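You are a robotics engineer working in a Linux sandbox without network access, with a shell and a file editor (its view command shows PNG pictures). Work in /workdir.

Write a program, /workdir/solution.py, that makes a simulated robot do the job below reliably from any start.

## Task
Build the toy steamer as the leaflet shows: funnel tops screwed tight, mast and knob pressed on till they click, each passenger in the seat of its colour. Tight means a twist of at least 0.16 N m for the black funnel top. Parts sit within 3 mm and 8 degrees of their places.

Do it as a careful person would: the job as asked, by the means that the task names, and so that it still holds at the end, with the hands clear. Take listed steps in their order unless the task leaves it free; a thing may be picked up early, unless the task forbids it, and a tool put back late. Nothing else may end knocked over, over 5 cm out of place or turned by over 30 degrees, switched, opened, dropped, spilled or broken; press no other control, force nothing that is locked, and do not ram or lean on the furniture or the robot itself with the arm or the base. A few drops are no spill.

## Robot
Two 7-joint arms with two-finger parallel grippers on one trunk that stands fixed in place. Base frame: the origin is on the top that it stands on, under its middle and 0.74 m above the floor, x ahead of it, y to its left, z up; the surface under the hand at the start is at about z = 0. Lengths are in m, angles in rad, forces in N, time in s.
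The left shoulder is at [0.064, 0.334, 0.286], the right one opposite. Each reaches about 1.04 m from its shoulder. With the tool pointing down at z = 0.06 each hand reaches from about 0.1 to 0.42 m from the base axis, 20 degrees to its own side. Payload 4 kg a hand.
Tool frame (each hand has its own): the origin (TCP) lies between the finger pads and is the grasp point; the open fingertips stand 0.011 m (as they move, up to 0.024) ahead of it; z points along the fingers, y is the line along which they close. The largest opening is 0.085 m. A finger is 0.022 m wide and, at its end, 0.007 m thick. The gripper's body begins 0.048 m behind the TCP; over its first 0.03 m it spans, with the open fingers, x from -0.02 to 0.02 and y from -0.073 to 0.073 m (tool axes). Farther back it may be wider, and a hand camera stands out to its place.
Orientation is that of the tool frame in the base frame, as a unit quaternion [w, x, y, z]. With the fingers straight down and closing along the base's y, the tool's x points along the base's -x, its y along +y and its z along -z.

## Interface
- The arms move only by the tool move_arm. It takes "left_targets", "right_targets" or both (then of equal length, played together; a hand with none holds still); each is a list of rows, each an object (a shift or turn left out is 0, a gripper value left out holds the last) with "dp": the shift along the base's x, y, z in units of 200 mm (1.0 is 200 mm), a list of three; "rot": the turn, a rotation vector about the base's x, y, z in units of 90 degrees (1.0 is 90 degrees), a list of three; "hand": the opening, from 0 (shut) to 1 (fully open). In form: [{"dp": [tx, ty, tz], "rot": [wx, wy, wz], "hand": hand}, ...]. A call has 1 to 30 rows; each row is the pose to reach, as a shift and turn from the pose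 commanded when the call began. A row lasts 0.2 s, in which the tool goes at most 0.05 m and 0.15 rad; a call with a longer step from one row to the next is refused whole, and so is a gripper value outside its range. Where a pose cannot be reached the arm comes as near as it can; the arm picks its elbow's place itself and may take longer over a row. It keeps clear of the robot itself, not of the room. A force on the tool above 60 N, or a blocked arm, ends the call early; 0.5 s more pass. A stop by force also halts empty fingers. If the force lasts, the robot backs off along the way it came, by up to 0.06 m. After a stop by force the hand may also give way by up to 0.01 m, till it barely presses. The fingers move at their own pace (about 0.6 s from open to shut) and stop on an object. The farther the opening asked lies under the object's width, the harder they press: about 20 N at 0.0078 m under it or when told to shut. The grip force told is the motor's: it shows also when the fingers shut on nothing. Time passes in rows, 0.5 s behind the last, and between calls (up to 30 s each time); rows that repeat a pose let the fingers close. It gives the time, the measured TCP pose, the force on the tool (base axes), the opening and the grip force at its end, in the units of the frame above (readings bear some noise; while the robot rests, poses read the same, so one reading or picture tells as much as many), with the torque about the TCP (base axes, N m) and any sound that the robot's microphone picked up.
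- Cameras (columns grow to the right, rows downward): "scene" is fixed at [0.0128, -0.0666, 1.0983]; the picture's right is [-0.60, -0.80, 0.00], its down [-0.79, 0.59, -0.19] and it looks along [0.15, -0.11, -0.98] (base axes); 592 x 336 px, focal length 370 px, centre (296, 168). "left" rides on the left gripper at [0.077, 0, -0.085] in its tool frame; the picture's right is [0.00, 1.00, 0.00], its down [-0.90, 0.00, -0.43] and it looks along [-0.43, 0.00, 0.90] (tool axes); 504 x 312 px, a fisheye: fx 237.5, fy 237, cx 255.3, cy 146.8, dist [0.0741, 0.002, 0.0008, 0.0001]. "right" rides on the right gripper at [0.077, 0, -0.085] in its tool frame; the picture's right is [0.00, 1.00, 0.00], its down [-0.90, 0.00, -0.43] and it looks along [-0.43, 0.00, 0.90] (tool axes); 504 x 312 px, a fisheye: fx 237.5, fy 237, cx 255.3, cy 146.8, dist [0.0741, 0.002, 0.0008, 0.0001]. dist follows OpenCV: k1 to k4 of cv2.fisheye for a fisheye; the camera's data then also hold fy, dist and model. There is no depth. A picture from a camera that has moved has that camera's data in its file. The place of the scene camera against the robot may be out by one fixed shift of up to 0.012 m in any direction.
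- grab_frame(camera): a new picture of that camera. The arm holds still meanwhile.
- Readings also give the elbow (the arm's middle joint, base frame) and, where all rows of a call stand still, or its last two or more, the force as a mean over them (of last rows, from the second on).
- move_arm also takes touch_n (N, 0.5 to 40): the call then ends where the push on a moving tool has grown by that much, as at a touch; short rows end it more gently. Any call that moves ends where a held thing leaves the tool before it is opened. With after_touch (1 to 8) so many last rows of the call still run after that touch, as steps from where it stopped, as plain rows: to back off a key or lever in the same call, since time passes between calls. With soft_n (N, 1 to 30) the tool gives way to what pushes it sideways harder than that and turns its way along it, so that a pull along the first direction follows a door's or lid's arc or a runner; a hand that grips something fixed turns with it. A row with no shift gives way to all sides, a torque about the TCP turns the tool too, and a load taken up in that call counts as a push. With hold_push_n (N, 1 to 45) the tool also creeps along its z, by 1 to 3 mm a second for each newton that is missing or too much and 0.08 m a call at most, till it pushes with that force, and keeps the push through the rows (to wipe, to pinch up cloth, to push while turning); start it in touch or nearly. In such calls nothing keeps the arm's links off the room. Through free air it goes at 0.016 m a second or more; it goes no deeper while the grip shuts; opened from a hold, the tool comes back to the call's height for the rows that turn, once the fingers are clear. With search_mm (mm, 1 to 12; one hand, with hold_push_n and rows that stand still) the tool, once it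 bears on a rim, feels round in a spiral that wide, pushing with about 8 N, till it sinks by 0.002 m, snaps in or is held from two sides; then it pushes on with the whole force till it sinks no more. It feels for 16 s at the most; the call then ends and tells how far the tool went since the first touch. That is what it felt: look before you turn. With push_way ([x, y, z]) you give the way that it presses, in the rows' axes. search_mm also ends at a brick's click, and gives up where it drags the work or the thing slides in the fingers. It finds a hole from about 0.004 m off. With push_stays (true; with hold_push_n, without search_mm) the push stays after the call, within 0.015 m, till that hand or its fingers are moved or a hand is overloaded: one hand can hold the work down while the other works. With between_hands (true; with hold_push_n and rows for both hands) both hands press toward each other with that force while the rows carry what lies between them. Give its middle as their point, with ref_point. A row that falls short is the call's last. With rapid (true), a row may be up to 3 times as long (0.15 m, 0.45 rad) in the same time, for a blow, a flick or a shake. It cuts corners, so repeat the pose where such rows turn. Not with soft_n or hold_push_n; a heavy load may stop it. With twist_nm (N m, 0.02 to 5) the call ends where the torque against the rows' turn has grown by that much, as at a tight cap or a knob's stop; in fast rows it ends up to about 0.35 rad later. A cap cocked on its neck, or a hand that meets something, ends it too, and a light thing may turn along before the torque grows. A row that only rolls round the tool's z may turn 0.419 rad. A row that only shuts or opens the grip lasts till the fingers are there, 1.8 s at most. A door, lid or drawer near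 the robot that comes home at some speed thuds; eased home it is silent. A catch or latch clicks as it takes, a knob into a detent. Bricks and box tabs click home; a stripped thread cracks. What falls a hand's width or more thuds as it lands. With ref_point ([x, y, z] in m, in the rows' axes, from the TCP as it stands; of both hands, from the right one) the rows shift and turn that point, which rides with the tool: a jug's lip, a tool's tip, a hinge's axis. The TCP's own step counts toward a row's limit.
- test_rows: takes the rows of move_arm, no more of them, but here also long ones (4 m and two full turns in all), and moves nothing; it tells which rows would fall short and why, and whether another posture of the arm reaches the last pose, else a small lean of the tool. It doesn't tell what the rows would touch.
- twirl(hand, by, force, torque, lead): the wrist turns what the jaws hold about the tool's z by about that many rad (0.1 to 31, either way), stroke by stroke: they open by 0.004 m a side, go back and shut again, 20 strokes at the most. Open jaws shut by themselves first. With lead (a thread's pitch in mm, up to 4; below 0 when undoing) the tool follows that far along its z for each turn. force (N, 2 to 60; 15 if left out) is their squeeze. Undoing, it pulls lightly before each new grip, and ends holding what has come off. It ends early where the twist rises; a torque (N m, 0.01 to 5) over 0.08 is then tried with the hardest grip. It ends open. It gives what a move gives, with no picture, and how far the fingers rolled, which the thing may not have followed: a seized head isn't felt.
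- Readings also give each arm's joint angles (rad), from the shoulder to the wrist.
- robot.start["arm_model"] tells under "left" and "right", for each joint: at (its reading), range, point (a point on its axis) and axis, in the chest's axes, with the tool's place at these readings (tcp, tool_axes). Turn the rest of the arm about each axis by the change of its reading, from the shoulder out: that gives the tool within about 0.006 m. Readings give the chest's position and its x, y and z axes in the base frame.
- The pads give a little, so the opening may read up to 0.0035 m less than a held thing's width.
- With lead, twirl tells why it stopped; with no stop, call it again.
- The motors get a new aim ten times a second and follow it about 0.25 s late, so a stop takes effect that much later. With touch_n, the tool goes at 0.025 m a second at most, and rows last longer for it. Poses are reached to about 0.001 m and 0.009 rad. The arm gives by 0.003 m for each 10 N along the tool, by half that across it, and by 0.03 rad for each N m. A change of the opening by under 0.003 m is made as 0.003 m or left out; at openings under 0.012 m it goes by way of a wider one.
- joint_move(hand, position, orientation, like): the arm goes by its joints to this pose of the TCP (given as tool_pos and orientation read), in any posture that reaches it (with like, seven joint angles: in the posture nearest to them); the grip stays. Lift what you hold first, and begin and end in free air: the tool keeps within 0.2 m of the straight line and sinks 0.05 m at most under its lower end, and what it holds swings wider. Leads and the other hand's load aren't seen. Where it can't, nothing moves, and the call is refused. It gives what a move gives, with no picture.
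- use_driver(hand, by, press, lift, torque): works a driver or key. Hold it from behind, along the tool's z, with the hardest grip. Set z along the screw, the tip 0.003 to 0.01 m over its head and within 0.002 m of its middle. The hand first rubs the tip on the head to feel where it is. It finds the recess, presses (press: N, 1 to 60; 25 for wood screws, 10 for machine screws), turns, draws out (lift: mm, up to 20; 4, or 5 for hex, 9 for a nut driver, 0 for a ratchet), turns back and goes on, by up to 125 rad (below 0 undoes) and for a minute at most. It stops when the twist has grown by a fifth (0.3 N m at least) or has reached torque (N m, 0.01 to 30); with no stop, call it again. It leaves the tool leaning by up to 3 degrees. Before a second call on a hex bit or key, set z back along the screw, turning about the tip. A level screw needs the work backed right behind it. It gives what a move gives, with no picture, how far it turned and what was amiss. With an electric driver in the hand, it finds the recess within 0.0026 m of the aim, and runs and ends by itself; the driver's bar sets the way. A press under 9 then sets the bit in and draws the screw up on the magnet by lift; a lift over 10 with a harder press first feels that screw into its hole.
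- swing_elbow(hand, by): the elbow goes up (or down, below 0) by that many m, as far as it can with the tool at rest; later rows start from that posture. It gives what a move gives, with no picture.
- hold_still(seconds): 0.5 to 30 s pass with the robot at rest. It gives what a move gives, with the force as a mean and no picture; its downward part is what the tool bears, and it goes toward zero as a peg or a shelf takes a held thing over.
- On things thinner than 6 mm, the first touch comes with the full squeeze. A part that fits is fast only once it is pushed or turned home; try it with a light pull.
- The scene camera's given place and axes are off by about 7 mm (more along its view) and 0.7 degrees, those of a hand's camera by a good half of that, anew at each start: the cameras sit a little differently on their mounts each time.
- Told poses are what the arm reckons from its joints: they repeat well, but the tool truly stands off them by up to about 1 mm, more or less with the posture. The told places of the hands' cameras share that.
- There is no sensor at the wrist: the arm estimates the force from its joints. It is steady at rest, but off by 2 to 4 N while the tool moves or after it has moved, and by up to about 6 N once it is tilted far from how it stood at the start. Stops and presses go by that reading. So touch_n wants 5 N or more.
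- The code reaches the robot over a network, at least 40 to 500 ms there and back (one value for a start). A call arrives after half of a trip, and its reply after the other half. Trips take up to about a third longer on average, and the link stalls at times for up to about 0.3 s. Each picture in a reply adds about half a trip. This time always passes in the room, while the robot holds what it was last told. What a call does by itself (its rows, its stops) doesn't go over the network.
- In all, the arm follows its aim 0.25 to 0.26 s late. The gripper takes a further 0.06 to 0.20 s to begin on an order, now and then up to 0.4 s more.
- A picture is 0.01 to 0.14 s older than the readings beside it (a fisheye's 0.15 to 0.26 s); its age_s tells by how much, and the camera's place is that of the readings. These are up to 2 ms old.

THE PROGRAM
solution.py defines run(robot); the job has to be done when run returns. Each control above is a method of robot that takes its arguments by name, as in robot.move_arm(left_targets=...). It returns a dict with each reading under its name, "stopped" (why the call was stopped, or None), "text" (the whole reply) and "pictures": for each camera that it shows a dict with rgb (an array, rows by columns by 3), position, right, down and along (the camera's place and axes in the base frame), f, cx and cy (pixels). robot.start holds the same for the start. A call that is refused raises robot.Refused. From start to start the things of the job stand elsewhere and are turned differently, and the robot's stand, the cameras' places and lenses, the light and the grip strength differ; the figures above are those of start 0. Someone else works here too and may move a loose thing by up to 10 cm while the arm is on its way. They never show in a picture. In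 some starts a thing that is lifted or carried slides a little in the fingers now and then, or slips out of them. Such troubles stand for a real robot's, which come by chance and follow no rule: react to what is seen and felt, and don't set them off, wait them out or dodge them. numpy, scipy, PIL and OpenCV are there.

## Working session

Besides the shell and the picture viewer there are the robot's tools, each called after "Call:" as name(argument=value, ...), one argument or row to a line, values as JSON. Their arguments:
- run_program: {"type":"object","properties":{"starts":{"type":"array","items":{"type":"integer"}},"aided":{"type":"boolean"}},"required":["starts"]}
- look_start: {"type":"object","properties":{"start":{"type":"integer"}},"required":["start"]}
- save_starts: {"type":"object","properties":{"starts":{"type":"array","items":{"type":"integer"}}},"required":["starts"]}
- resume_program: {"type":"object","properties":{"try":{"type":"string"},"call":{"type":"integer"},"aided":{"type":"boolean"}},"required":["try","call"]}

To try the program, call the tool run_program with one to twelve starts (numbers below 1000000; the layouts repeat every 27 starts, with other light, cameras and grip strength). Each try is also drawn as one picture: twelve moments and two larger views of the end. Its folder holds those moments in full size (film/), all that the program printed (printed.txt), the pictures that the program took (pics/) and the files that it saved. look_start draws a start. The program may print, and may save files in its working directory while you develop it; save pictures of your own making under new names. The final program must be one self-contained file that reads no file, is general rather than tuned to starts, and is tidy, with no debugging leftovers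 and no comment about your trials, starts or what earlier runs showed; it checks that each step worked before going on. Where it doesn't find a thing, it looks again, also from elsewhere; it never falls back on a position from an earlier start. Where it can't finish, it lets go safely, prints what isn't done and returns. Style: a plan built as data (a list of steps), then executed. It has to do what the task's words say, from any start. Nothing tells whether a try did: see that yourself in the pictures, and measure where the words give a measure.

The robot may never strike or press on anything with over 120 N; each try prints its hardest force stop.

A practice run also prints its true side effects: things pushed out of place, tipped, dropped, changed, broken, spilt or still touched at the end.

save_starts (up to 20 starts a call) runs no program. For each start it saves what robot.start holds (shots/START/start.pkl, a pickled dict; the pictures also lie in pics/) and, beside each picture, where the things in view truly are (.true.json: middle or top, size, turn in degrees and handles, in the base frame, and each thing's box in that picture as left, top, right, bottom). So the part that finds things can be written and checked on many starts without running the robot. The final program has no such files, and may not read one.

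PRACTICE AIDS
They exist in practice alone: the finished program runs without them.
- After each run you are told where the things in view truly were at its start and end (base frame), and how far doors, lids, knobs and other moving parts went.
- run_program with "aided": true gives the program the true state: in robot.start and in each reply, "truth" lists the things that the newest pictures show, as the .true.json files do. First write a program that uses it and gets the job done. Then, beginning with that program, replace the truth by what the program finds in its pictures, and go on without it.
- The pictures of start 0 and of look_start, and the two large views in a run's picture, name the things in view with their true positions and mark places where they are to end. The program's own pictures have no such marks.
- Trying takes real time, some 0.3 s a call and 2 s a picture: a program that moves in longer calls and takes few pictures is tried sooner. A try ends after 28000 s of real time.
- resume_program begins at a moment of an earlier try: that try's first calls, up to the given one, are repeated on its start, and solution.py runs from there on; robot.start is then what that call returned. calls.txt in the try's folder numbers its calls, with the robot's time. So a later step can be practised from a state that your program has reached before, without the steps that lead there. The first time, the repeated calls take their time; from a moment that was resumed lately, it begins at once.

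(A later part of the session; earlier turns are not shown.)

View /tmp/m1.png

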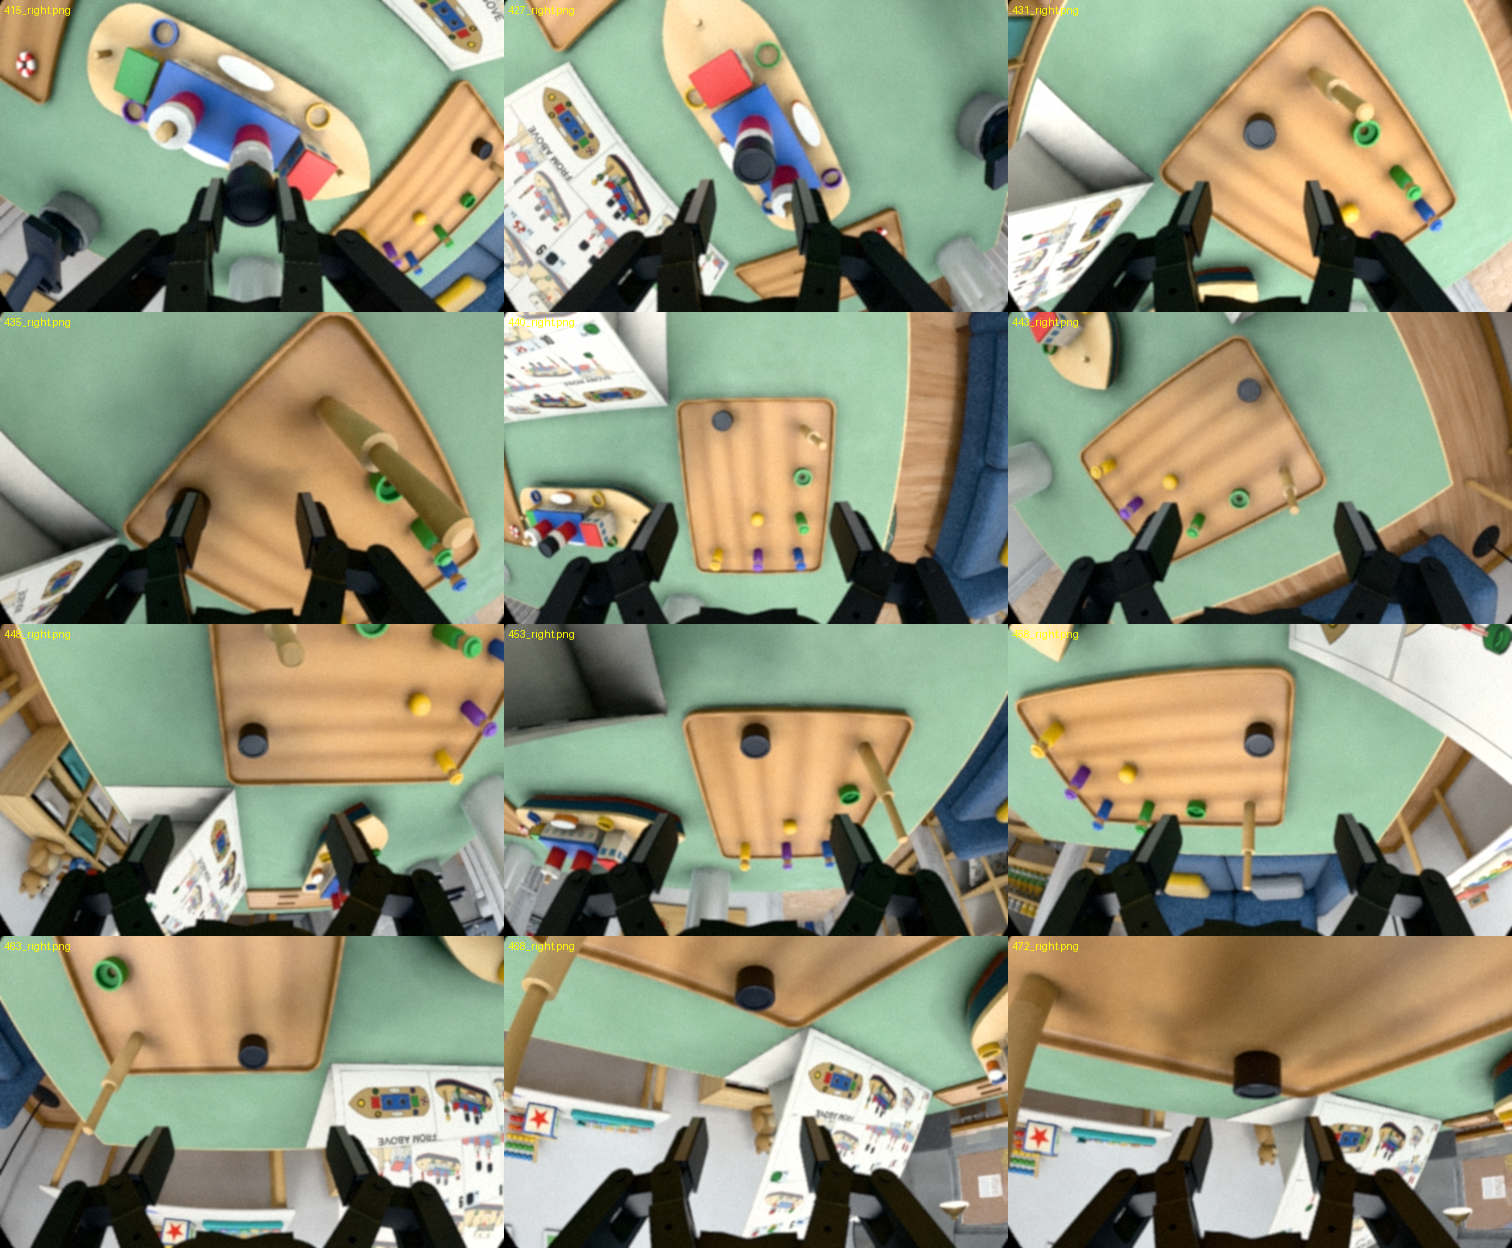

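View /tmp/m2.png

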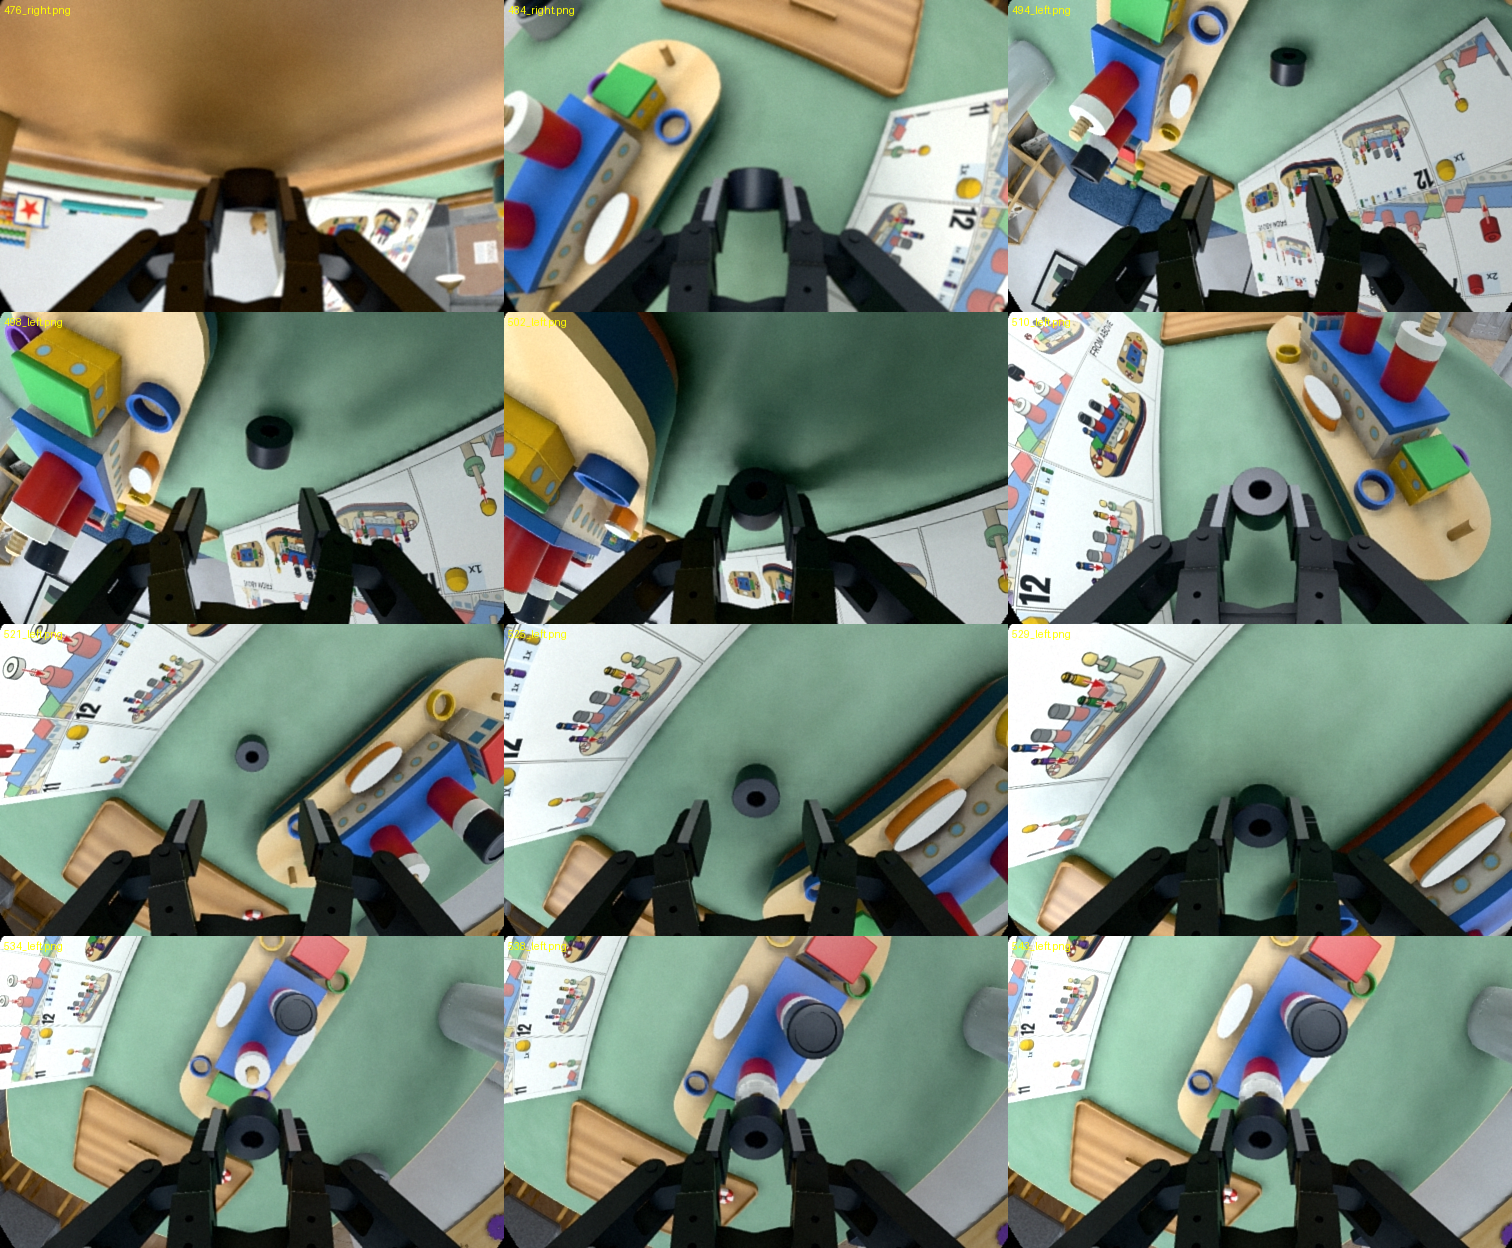

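```bash
cd /workdir && cat src/b_shapes.py src/e_scene.py
```

```text
# ---------------------------------------------------------------- shapes

class Solid:
    """A convex body, given in mm as a stack of level rings that run counter-clockwise."""

    def __init__(self, rings, colour=None, top=None, contrast=(0, 0, 0), spacing=2.0):
        self.rings = np.asarray(rings, float) * MM
        self.colour, self.top = colour, top or colour
        self.contrast = unit(np.array(contrast, float))
        self.spacing = spacing * MM
        self.flat = len(self.rings) == 1
        self.corners = self.rings.reshape(-1, 3)
        self.centre = (self.corners.min(0) + self.corners.max(0)) / 2
        self.radius = norm(self.corners - self.centre).max()
        ahead = np.roll(self.rings, -1, axis=1)
        sides = unit(np.cross(ahead[1:] - self.rings[:-1], self.rings[1:] - ahead[:-1]))
        self.normals = np.vstack([sides.reshape(-1, 3), -UP, UP])
        anchors = np.vstack([self.rings[:-1].reshape(-1, 3), self.rings[0, 0], self.rings[-1, 0]])
        self.offsets = (self.normals * anchors).sum(1)

    @cached_property
    def edges(self):
        """Points along all edges, with each edge's direction and its two faces."""
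        levels, count, _ = self.rings.shape
        last = len(self.normals) - 1
        faces = np.vstack([np.full(count, last - 1), np.arange(last - 1).reshape(-1, count), np.full(count, last)])
        start = np.vstack([self.corners, self.rings[:-1].reshape(-1, 3)])
        end = np.vstack([np.roll(self.rings, -1, axis=1).reshape(-1, 3), self.rings[1:].reshape(-1, 3)])
        one = np.r_[faces[:-1].ravel(), np.roll(faces[1:-1], 1, axis=1).ravel()]
        other = np.r_[faces[1:].ravel(), faces[1:-1].ravel()]
        pieces = np.maximum(1, np.round(norm(end - start) / self.spacing)).astype(int)
        edge = np.repeat(np.arange(len(start)), pieces)
        along = np.concatenate([(np.arange(n) + 0.5) / n for n in pieces])[:, None]
        return start[edge] + along * (end - start)[edge], unit(end - start)[edge], one[edge], other[edge]

    def contour(self, eye):
        """Points of the outline and of the sharp edges that face the eye; their directions; outward ways."""
        points, tangents, one, other = self.edges
        facing = self.normals @ eye > self.offsets
        sharp = (self.normals[one] * self.normals[other]).sum(1) < 0.5
        shown = (facing[one] != facing[other]) | (facing[one] & sharp)
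        outward = points - self.centre if self.flat else self.normals[one] + self.normals[other]
        return points[shown], tangents[shown], outward[shown]

    @cached_property
    def skin(self):
        """Points spread over the faces, away from the edges, with normals and colours."""
        count = self.rings.shape[1]
        ahead = np.roll(self.rings, -1, axis=1)
        spots = [(0.5, 0.5)] if count > 8 else list(product((0.2, 0.5, 0.8), (0.3, 0.7)))
        points, faces = [], []
        for across, high in spots:
            line = self.rings + across * (ahead - self.rings)
            points.append((line[:-1] + high * (line[1:] - line[:-1])).reshape(-1, 3))
            faces.append(np.arange(len(self.normals) - 2))
        for face, ring in ((-2, self.rings[0]), (-1, self.rings[-1])):
            rim = np.vstack([ring, (ring + np.roll(ring, -1, axis=0)) / 2]) if count <= 8 else ring
            for share in (0.55, 0.8):
                points.append(ring.mean(0) + share * (rim - ring.mean(0)))
                faces.append(np.full(len(rim), face))
        points, faces = np.vstack(points), np.concatenate(faces)
        return points, self.normals[faces], np.where(faces == -1, self.top, self.colour)

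    @cached_property
    def cloud(self):
        """Points all over the surface."""
        spacing = max(self.spacing, 4 * MM)
        lines = [np.arange(low, high, spacing) for low, high in zip(self.corners.min(0), self.corners.max(0))]
        grid = np.stack(np.meshgrid(*lines), axis=-1).reshape(-1, 3)
        gaps = grid @ self.normals.T - self.offsets
        surface = grid - gaps.max(1)[:, None] * self.normals[gaps.argmax(1)]
        return thinned(np.vstack([self.edges[0], surface[np.abs(gaps.max(1) + spacing / 2) < 0.51 * spacing]]), spacing)

    def holds(self, points, margin=0.0):
        """Whether each point lies inside the body, grown by the margin."""
        return (points @ self.normals.T - self.offsets).max(-1) < margin

    def hides(self, points, eye, margin):
        """Whether the body, grown by the margin, lies between each point and the eye."""
        hidden = np.zeros(len(points), bool)
        rays = eye - points
        near = norm(np.cross(unit(rays), self.centre - points)) < self.radius + margin
        if self.flat or not near.any():
            return hidden
        depth = self.offsets + margin - points[near] @ self.normals.T
        rate = rays[near] @ self.normals.T
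        when = depth / np.where(np.abs(rate) < 1e-12, 1e-12, rate)
        enters = np.where(rate < 0, when, 0).max(1).clip(0)
        leaves = np.where(rate >= 0, when, 1).min(1)
        hidden[near] = leaves > enters
        return hidden


def level(outline, z):
    return np.c_[outline, np.full(len(outline), float(z))]


def oval(half_x, half_y, count=32):
    angle = np.arange(count) * 2 * np.pi / count
    return np.c_[half_x * np.cos(angle), half_y * np.sin(angle)]


def oblong(x0, x1, y0, y1):
    return np.array([[x0, y0], [x1, y0], [x1, y1], [x0, y1]], float)


def prism(outline, z0, z1, *colours, **options):
    return Solid([level(outline, z0), level(outline, z1)], *colours, **options)


def block(length, width, z0, z1, *colours, **options):
    return prism(oblong(-length / 2, length / 2, -width / 2, width / 2), z0, z1, *colours, **options)


def lid(outline, z0, z1, *colours):
    """A prism whose upper edge is rounded."""
    inset = outline * (1 - 0.8 / outline.max(0))
    return Solid([level(outline, z0), level(outline, z1 - 0.8), level(inset, z1)], *colours)


def lathe(profile, *colours, at=(0, 0), count=32, **options):
    return Solid([level(oval(r, r, count) + at, z) for r, z in profile], *colours, **options)


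def rod(diameter, z0, z1, *colours, **options):
    return lathe([(diameter / 2, z0), (diameter / 2, z1)], *colours, **options)


def hole(diameter, z, at=(0, 0)):
    return lathe([(diameter / 2, z)], "any", at=at, count=16)


@dataclass(eq=False)
class Shape:
    """A thing's bodies, from the middle of its foot. Bodies without a colour only hide and obstruct."""
    name: str
    solids: list
    period: float = 0.0
    grip_level: float = 0.0
    reversible: bool = False

    @cached_property
    def corners(self):
        return np.vstack([solid.corners for solid in self.solids])

    @cached_property
    def height(self):
        return self.corners[:, 2].max()

    @cached_property
    def radius(self):
        return norm(self.corners[:, :2]).max()

    @cached_property
    def middle(self):
        return UP * self.height / 2

    @cached_property
    def cloud(self):
        return np.vstack([solid.cloud for solid in self.solids if not solid.flat])

    @cached_property
    def skin(self):
        parts = [solid.skin for solid in self.solids if solid.colour and not solid.flat]
        points, normals, colours = (np.concatenate(column) for column in zip(*parts))
        spacing = max(3 * MM, self.radius / 12)
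        keep = thinning(points + spacing * normals, spacing)
        return points[keep], normals[keep], colours[keep]

    def hides(self, points, eye, margin):
        return np.any([solid.hides(points, eye, margin) for solid in self.solids], axis=0)

    def contour(self, eye):
        parts = [(*solid.contour(eye), solid.contrast) for solid in self.solids if solid.colour]
        points, tangents, outward = (np.vstack([part[i] for part in parts]) for i in range(3))
        contrast = np.vstack([np.tile(part[3], (len(part[0]), 1)) for part in parts])
        shown = ~self.hides(points, eye, -0.2 * MM)
        return points[shown], tangents[shown], outward[shown], contrast[shown]


def thinning(points, spacing):
    return np.unique(np.round(points / spacing).astype(int), axis=0, return_index=True)[1]


def thinned(points, spacing):
    return points[thinning(points, spacing)]


def hull_outline():
    stern = np.linspace(0, np.pi / 2, 16)
    bow = np.linspace(0, 1, 24)
    side = np.vstack([np.c_[-127.2 - 47.9 * np.cos(stern), 57.6 * np.sin(stern)],
                      np.c_[64.8 + 110.2 * bow, 57.6 * (1 - bow ** 2.36)]])
    return np.vstack([side[::-1], side[1:-1] * [1, -1]])


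def rounded(length, width, radius):
    corner = oval(radius, radius, 20)[:6]
    corners = [corner + [length / 2 - radius, width / 2 - radius]]
    corners.append(corners[0][::-1] * [-1, 1])
    return np.vstack([*corners, -corners[0], -corners[1]])


def tray_body():
    outer, inner = rounded(320, 240, 20), rounded(306, 226, 13)
    rim = [prism(np.array([outer[i - 1], outer[i], inner[i], inner[i - 1]]), 0, TRAY_RIM) for i in range(len(outer))]
    return Shape("tray", [prism(outer, 0, TRAY_FLOOR), *rim])


def easel_section(z):
    front = np.c_[np.full(13, -75 + z / np.tan(60 * DEG)), np.linspace(213, -213, 13)]
    return level(np.vstack([front, [[76, -213], [76, 213]]]), z)


def passenger(colour):
    return Shape(f"{colour} passenger", [
        lathe([(8.2, 0), (8.9, 1), (8.9, 26), (7.9, 29), (5.5, 31.5)], colour),
        lathe([(4.5, 31.5), (7.2, 35), (8, 39), (7.2, 43)], "wood"),
        rod(17.8, 43, 45, colour), lathe([(6.1, 45), (5.5, 49)], colour)], grip_level=14 * MM)


DECK_LEVEL = 40
POSTS = [(12, 0), (-48, 0)]
SEATS = {"blue": (-101, 42), "purple": (-101, -42), "yellow": (63, 42), "green": (63, -42)}
SEAT_CONTRAST = {"blue": (-1, -0.8, -0.3), "purple": (-0.6, -1, 0), "yellow": (0.4, 0.4, -1), "green": (-1, 0.3, 0)}

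HULL = Shape("hull", [
    prism(hull_outline(), DECK_LEVEL - 4, DECK_LEVEL, "wood", contrast=(1, 0.3, 0), spacing=3),
    *[lathe([(12.4, DECK_LEVEL), (12.4, 45.6), (11.4, 46.8)], colour, at=SEATS[colour], contrast=way)
      for colour, way in SEAT_CONTRAST.items()],
    *[rod(10, DECK_LEVEL, 138, at=at, count=12) for at in POSTS],
    rod(8, DECK_LEVEL, 62, at=(-150, 0), count=12), rod(8, DECK_LEVEL, 50, at=(125, 0), count=12)],
    period=2 * np.pi)
TRAY_FLOOR, TRAY_RIM = 5, 14
TRAY = Shape("tray", [prism(rounded(320, 240, 20), TRAY_RIM - 2, TRAY_RIM, "wood",
                            contrast=(1, -0.5, -0.7), spacing=5)], period=np.pi)
TRAY_BODY = tray_body()
SHOULDER = Shape("shoulder", [rod(100, 0, 220, count=16, spacing=12), rod(150, 220, 350, count=16, spacing=12)])
POLE = Shape("camera pole", [rod(106, 0, 65, count=16, spacing=12),
                             prism(oblong(-90, 32, -34, 34), 65, 700, spacing=20)])
LEAFLET = Shape("leaflet", [Solid([easel_section(z) for z in (0, 20, 40, 60, 90, 130, 190, 258)], "white", spacing=6)],
                period=2 * np.pi)
BOAT = Shape("lifeboat", [prism(oval(27, 9.5, 40), 0, 13.3, "orange"), lid(oval(27, 9.5, 40), 13.3, 15, "white")],
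             period=np.pi, grip_level=4 * MM)
SALOON = Shape("saloon", [block(120, 54, 0, 30, "white"), hole(11, 30, (30, 0)), hole(11, 30, (-30, 0))],
               period=np.pi, grip_level=19 * MM, reversible=True)
DECK = Shape("upper deck", [block(124, 58, 0, 8, "blue"), hole(11, 8, (30, 0)), hole(11, 8, (-30, 0))],
             period=np.pi, grip_level=-4 * MM, reversible=True)
ROOF = oblong(-17, 17, -20.6, 20.6)
CABIN = Shape("cabin", [block(30.6, 39.6, 0, 25, "yellow"), lid(ROOF, 25, 28, "green", "greenish")],
              period=np.pi, grip_level=11 * MM)
WHEELHOUSE = Shape("wheelhouse", [block(30.6, 39.6, 0, 51, "white"), lid(ROOF, 51, 54, "red")],
                   period=np.pi, grip_level=26 * MM)
FUNNEL = Shape("funnel", [rod(29.3, 0, 34, "red"), hole(11.4, 34)], grip_level=12 * MM, reversible=True)
BAND = Shape("funnel band", [lathe([(14.6, 0), (15, 11.9)], "white"), hole(11, 11.9)],
             grip_level=2.5 * MM, reversible=True)
TOP = Shape("funnel top", [rod(28.8, 0, 22, "black"), hole(22.4, 22), hole(11, 0)], grip_level=6 * MM)
BUOY = Shape("lifebuoy", [lathe([(15, 0), (16.5, 2), (17, 5.15), (16.5, 8.3), (15, 10.3)], "striped"),
                          hole(11.3, 10.3)], grip_level=2 * MM, reversible=True)
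MAST = Shape("mast", [rod(16, 0, 72, "wood"), rod(9, 72, 117, "wood")], grip_level=50 * MM)
BASKET = Shape("basket", [lathe([(12.4, 0), (13.4, 1.5), (13.9, 15.6)], "green", "greenish"),
                          hole(23, 15.6), hole(9, 0)], grip_level=3 * MM)
KNOB = Shape("knob", [lathe([(8.8, 0), (10.3, 5), (10.8, 10), (10.2, 14), (8.4, 17.5), (5.7, 20.2), (2.4, 21.7)],
                            "yellow"), hole(9, 0)], grip_level=3 * MM)
PASSENGERS = {colour: passenger(colour) for colour in SEATS}


# ---------------------------------------------------------------- the hand

MAX_OPENING = 85 * MM
PAD_DEPTH, PAD_HALF_WIDTH = 7 * MM, 11 * MM
CAMERA_TILT = 25.5 * DEG
CAMERA_MOUNT = shift(0.077, 0, -0.085) @ turn(y=-CAMERA_TILT) @ turn(z=np.pi / 2)


def fingertip(opening):
    """How far ahead of the TCP the fingertips stand."""
    return np.sqrt(57.1 ** 2 - (opening / MM / 2 - 4.9) ** 2) * MM - 32 * MM


def hand_shape(opening):
    """The hand in the tool frame: first what its own camera sees of it, then the rest."""
    return hand_opened_by(round(opening / MM))


@lru_cache(maxsize=None)
def hand_opened_by(millimetres):
    inner, tip = millimetres / 2, fingertip(millimetres * MM) / MM
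    solids = []
    for side in (1, -1):
        def section(half_x, y0, y1, z):
            return level(oblong(-half_x, half_x, *sorted((side * y0, side * y1))), z)
        solids += [
            Solid([section(11, inner, inner + 11, tip - 37), section(11, inner, inner + 7, tip)], spacing=4),
            Solid([section(15, inner - 1, inner + 32, tip - 60), section(15, inner, inner + 30, tip - 43),
                   section(13, inner, inner + 11, tip - 37)], spacing=5),
            Solid([section(19.5, 5, 50 + inner / 2, -82), section(19.5, inner - 3, inner + 32, tip - 55)], spacing=5)]
    solids += [block(36, 70, -100, -59, spacing=5), rod(77, -150, -96, count=16, spacing=6),
               prism(oblong(38, 101, -17, 17), -128, -75, spacing=5),
               prism(oblong(30, 82, -46, 46), -164, -137, spacing=6), rod(90, -350, -150, count=12, spacing=15),
               block(40, 70, -78, -48, spacing=5)]
    return Shape("hand", solids)


FINGER_SOLIDS, SEEN_OF_HAND = 6, 8


# ---------------------------------------------------------------- what stands on the table

ROOM = 12 * MM
STRAY_REACH = 0.13


class Obstacles:
    """Things with all the space under them, so that what is clear of them can also rise straight up."""

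    def __init__(self, things):
        self.planes, boxes = [], []
        for thing in things:
            for solid in (solid for solid in thing.shape.solids if not solid.flat):
                normals, corners = solid.normals @ thing.pose[:3, :3].T, moved(thing.pose, solid.corners)
                planes = np.c_[normals, -solid.offsets - normals @ thing.position][normals[:, 2] > -0.05]
                self.planes.append(planes * (1 + 4 * planes[:, 2:3] ** 8))
                boxes.append([corners.min(0) - ROOM, corners.max(0) + ROOM])
        self.low, self.high = np.array(boxes).swapaxes(0, 1)

    def room(self, points):
        """How much room the points have, up to ROOM. A gap above a level face counts five times."""
        points = points[points[:, 2].argsort()]
        least = min(ROOM, 5 * points[0, 2])
        about = (self.low[:, :2] < points[:, :2].max(0)).all(1) & (self.high > points.min(0)).all(1)
        for body in np.flatnonzero(about):
            near = points[:points[:, 2].searchsorted(self.high[body, 2])]
            near = near[((near[:, :2] > self.low[body, :2]) & (near[:, :2] < self.high[body, :2])).all(1)]
            if len(near):
                least = min(least, (near @ self.planes[body][:, :3].T + self.planes[body][:, 3]).max(1).min())
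        return least


def around(point, reach):
    return point[0] - reach, point[0] + reach, point[1] - reach, point[1] + reach


def rests(shape):
    """The ways in which a part can rest on a level floor, with its middle over the origin."""
    ways = [np.eye(4), turn(y=np.pi / 2)]
    ways += [turn(x=np.pi / 2)] * bool(shape.period) + [turn(y=np.pi)] * (not shape.reversible)
    return [shift(*-moved(way, shape.middle)[:2], -moved(way, shape.corners)[:, 2].min()) @ way for way in ways]


def overlap(one, other):
    """Whether two things claim the same space."""
    if norm(one.middle - other.middle) > sum(thing.shape.radius + thing.shape.height / 2 for thing in (one, other)):
        return False
    return any(solid.holds(moved(inverse(outer.pose) @ inner.pose, inner.shape.cloud), -3 * MM).any()
               for outer, inner in permutations((one, other)) for solid in outer.shape.solids)


class Scene:
    """What is known of the things on the table."""

    def __init__(self, shoulders, parts):
        self.fixtures = [Thing(POLE, np.eye(4))] + [Thing(SHOULDER, shift(*shoulder[:2])) for shoulder in shoulders]
        self.parts = parts
        self.hull = None
        self.trays, self.loose, self.mounted = [], [], []

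    @property
    def things(self):
        return self.fixtures + ([self.hull] if self.hull else []) + self.mounted + self.loose

    @property
    def missing(self):
        missing = list(self.parts)
        for thing in self.loose + self.mounted:
            missing.remove(thing.shape)
        return missing

    def put_hull(self, pose):
        """Takes a new pose for the hull, with all that is mounted on it."""
        for part in self.mounted:
            part.pose = pose @ inverse(self.hull.pose) @ part.pose
        self.hull = Thing(HULL, pose)

    def neighbours(self, thing):
        """The loose things that may be in the fingers' way to a thing, the nearest first."""
        others = [other for other in self.loose if other is not thing]
        gaps = {other: norm(moved(other.pose, other.shape.cloud) - thing.middle).min() for other in others}
        return [other for other in sorted(gaps, key=gaps.get) if gaps[other] < thing.shape.radius + 0.04]

    def obstacles(self, without=None):
        trays = [Thing(TRAY_BODY, tray.pose) for tray in self.trays]
        return Obstacles([thing for thing in self.things + trays if thing is not without])

    def sight(self, view, shape, itself=None, in_hand=False):
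        return Sight(view, shape, [thing for thing in self.things if thing is not itself], in_hand)

    def floor(self, point):
        in_tray = any(TRAY_BODY.solids[0].holds(moved(inverse(tray.pose), [*point[:2], MM])) for tray in self.trays)
        return TRAY_FLOOR * MM if in_tray else 0.0

    def settled(self, thing, view):
        """The thing's pose, moved along the line of sight till it rests on the table or in its tray."""
        ray = thing.middle - view.camera[:3, 3]
        drop = self.floor(thing.middle) - moved(thing.pose, thing.shape.corners)[:, 2].min()
        return shift(*ray * drop / ray[2]) @ thing.pose

    def find_trays(self, view, area):
        for match in search(self.sight(view, TRAY), headings(TRAY, np.eye(4)), area, 2)[::-1]:
            if match.score > 1.1:
                self.trays = [tray for tray in self.trays if norm(tray.position - match.thing.position) > 0.2]
                self.trays.append(match.thing)

    def find_leaflet(self, view):
        x, y, _ = self.hull.position
        facing_the_robot = [turn(z=yaw) for yaw in np.arange(-12, 13, 3) * DEG]
        found = search(Sight(view, LEAFLET), facing_the_robot, (x + 0.12, x + 0.5, y - 0.25, y + 0.25))
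        self.fixtures += [match.thing for match in found[:1]]
        return bool(found)

    def candidates(self, views, shape, attitudes, view, area, itself=None):
        """Places in the area where the view suggests the shape, judged by all the views."""
        sights = [self.sight(other, shape, itself) for other in views]
        attitudes = [raised(attitude, TRAY_FLOOR * MM) for attitude in attitudes]
        for match in search(self.sight(view, shape, itself), attitudes, area, self.parts.count(shape) + 1):
            pose = self.settled(match.thing, view)
            yield fit(sights, pose, resting(shape, pose, lift=8 * MM if shape.radius > 0.05 else 0), (4, *REACHES))

    def fits_in(self, match, itself=None):
        clear = not any(overlap(match.thing, other) for other in self.things if other is not itself)
        return match.good and match.score > 1.0 and clear

    def recognise(self, views, areas):
        """Takes in the missing parts that stand upright on the table or a tray; each view covers one of the areas."""
        known = len(self.loose)
        self.take_in(views, [match for shape in dict.fromkeys(self.missing) for view, area in zip(views, areas)
                             for match in self.candidates(views, shape, headings(shape, np.eye(4)), view, area)])
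        if self.missing and len(self.loose) > known:
            self.recognise(views, areas)

    def at_rest(self, views, shape, area):
        """Matches for a part that rests in any way on the table or a tray."""
        return [match for view in views for rest in rests(shape)
                for match in self.candidates(views, shape, headings(shape, rest), view, area) if self.fits_in(match)]

    def tumbled(self, views, shape, area, heights, most):
        """Matches for a part that lies on other things or leans against them."""
        sights = [self.sight(view, shape) for view in views]
        alike = [thing for thing in self.loose + self.mounted if set(thing.shape.skin[2]) & set(shape.skin[2])]
        return [match for first in range(len(sights))
                for match in search_tumbled(sights[first:] + sights[:first], area, heights, alike + self.fixtures, most)
                if match.good and all(norm(match.thing.middle - thing.middle) > 8 * MM for thing in alike)]

    def suspects(self, views, spot):
        """Matches for the missing parts in views of a spot, the likeliest first."""
        for find in (lambda shape: self.at_rest(views, shape, around(spot, 0.22)),
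                     lambda shape: self.tumbled(views, shape, around(spot, 0.15), (0.03, 0.09), 400)):
            yield from best_first(match for shape in dict.fromkeys(self.missing) for match in find(shape))

    def identify(self, views, suspect):
        """Takes in the part that close views show at about a suspect's place, if they show one."""
        shape, area = suspect.shape, around(suspect.middle, 0.04)
        sights = [self.sight(view, shape) for view in views]
        level = self.at_rest(views, shape, area)
        aslant = self.tumbled(views, shape, area, [suspect.middle[2]], 100)
        aslant += turned_over(sights, best_first([*level, *aslant, judge(sights, suspect.pose)])[0].thing)
        to_beat = max((match.score + 0.04 for match in level), default=0)
        aslant = [match for match in aslant if match.score > to_beat and self.supported(match.thing)]
        dbg("identify", *[x for m in best_first(level)[:1] + best_first(aslant)[:1] for x in (m.thing.middle * 1000, np.arccos(m.thing.pose[2, 2].clip(-1, 1)) / DEG, m)])  #DBG
        self.take_in(views, best_first(match for match in level + aslant if self.fits_in(match))[:1])

    def supported(self, thing):
        """Whether a thing touches the table or something else, and does not reach into the table."""
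        points = moved(thing.pose, thing.shape.cloud)
        return points[:, 2].min() > -3 * MM and self.obstacles().room(points - 5 * MM * UP) < 3 * MM

    def take_in(self, views, matches):
        for match in best_first(matches):
            thing = match.thing
            if thing.shape in self.missing and self.fits_in(match):
                match = judge([self.sight(view, thing.shape) for view in views], thing.pose)
                dbg("seen", thing.shape.name, thing.middle * 1000, np.arccos(thing.pose[2, 2].clip(-1, 1)) / DEG, match, self.fits_in(match))  #DBG
                if self.fits_in(match):
                    self.loose.append(thing)

    def follow(self, view, thing):
        """Corrects a loose thing's pose by a view, also where it has been moved; tells whether it shows."""
        shape, sight = thing.shape, self.sight(view, thing.shape, thing)
        match = track(sight, thing.pose)
        if not (match.good and match.score > 1.1):
            rest = raised(placed(thing.pose, 0), -moved(placed(thing.pose, 0), shape.corners)[:, 2].min())
            area = around(thing.position, STRAY_REACH)
            found = self.candidates([view], shape, headings(shape, rest), view, area, thing)
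            match = max([match, *(other for other in found if self.fits_in(other, thing))], key=lambda one: one.score)
            dbg("follow", shape.name, (match.thing.position - thing.position) * 1000, match)  #DBG
        if match.good:
            thing.pose = match.thing.pose
        return match.good

    def follow_others(self, view, target):
        """Brings the loose things around a target up to date, as far as the view shows them."""
        for thing in self.loose:
            near = thing is not target and norm((thing.position - target.position)[:2]) < 1.5 * STRAY_REACH
            if near and self.sight(view, thing.shape, thing).contour(thing.pose)[-1] > 0.7:
                self.follow(view, thing)

    def follow_hull(self, view, play=None):
        """Corrects the hull's pose by a view, by about that play if that will do; tells whether it shows."""
        sight, pose = self.sight(view, HULL, self.hull), self.hull.pose
        matches = [fit([sight], pose, resting(HULL, pose, play), (5, *REACHES))] if play else []
        if not any(match.good and match.on_edges > 0.65 for match in matches):
            matches.append(track(sight, pose))
        if not any(match.good and match.on_edges > 0.6 for match in matches):
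            matches += search(Sight(view, HULL), headings(HULL, np.eye(4)), around(pose[:3, 3], STRAY_REACH))
        match = max(matches, key=lambda one: one.score)
        dbg("hull", (match.thing.position - self.hull.position) * 1000, (heading(match.thing.pose) - heading(pose)) / DEG, match)  #DBG
        if match.good:
            self.put_hull(match.thing.pose)
        return match.good

    def free_spots(self, near, without=None):
        """Spots on the bare table with some room around them, the nearest first."""
        obstacles, sides = self.obstacles(without), [thing.position[1] for thing in [self.hull, *self.trays]]
        disc = np.vstack([level(oval(radius, radius, 16), 3 * MM) for radius in (5 * MM, 20 * MM, 35 * MM)])
        spots = product(np.arange(0.12, 0.48, 0.02), np.arange(min(sides) - 0.08, max(sides) + 0.08, 0.02), [0])
        given = []
        for spot in sorted(map(np.array, spots), key=lambda spot: norm(spot - near)):
            if all(norm(spot - old) > 0.07 for old in given) and obstacles.room(disc + spot) >= ROOM:
                given.append(spot)
                yield spot

    def resting_at(self, spot, shape, attitudes, without=None):
        """The poses in those of the attitudes in which a part has room all round on a spot."""
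        obstacles, poses = self.obstacles(without), [shift(*spot) @ attitude for attitude in attitudes]
        return [pose for pose in poses if obstacles.room(moved(pose, shape.cloud) * [1, 1, 0] + 3 * MM * UP) >= ROOM]
```

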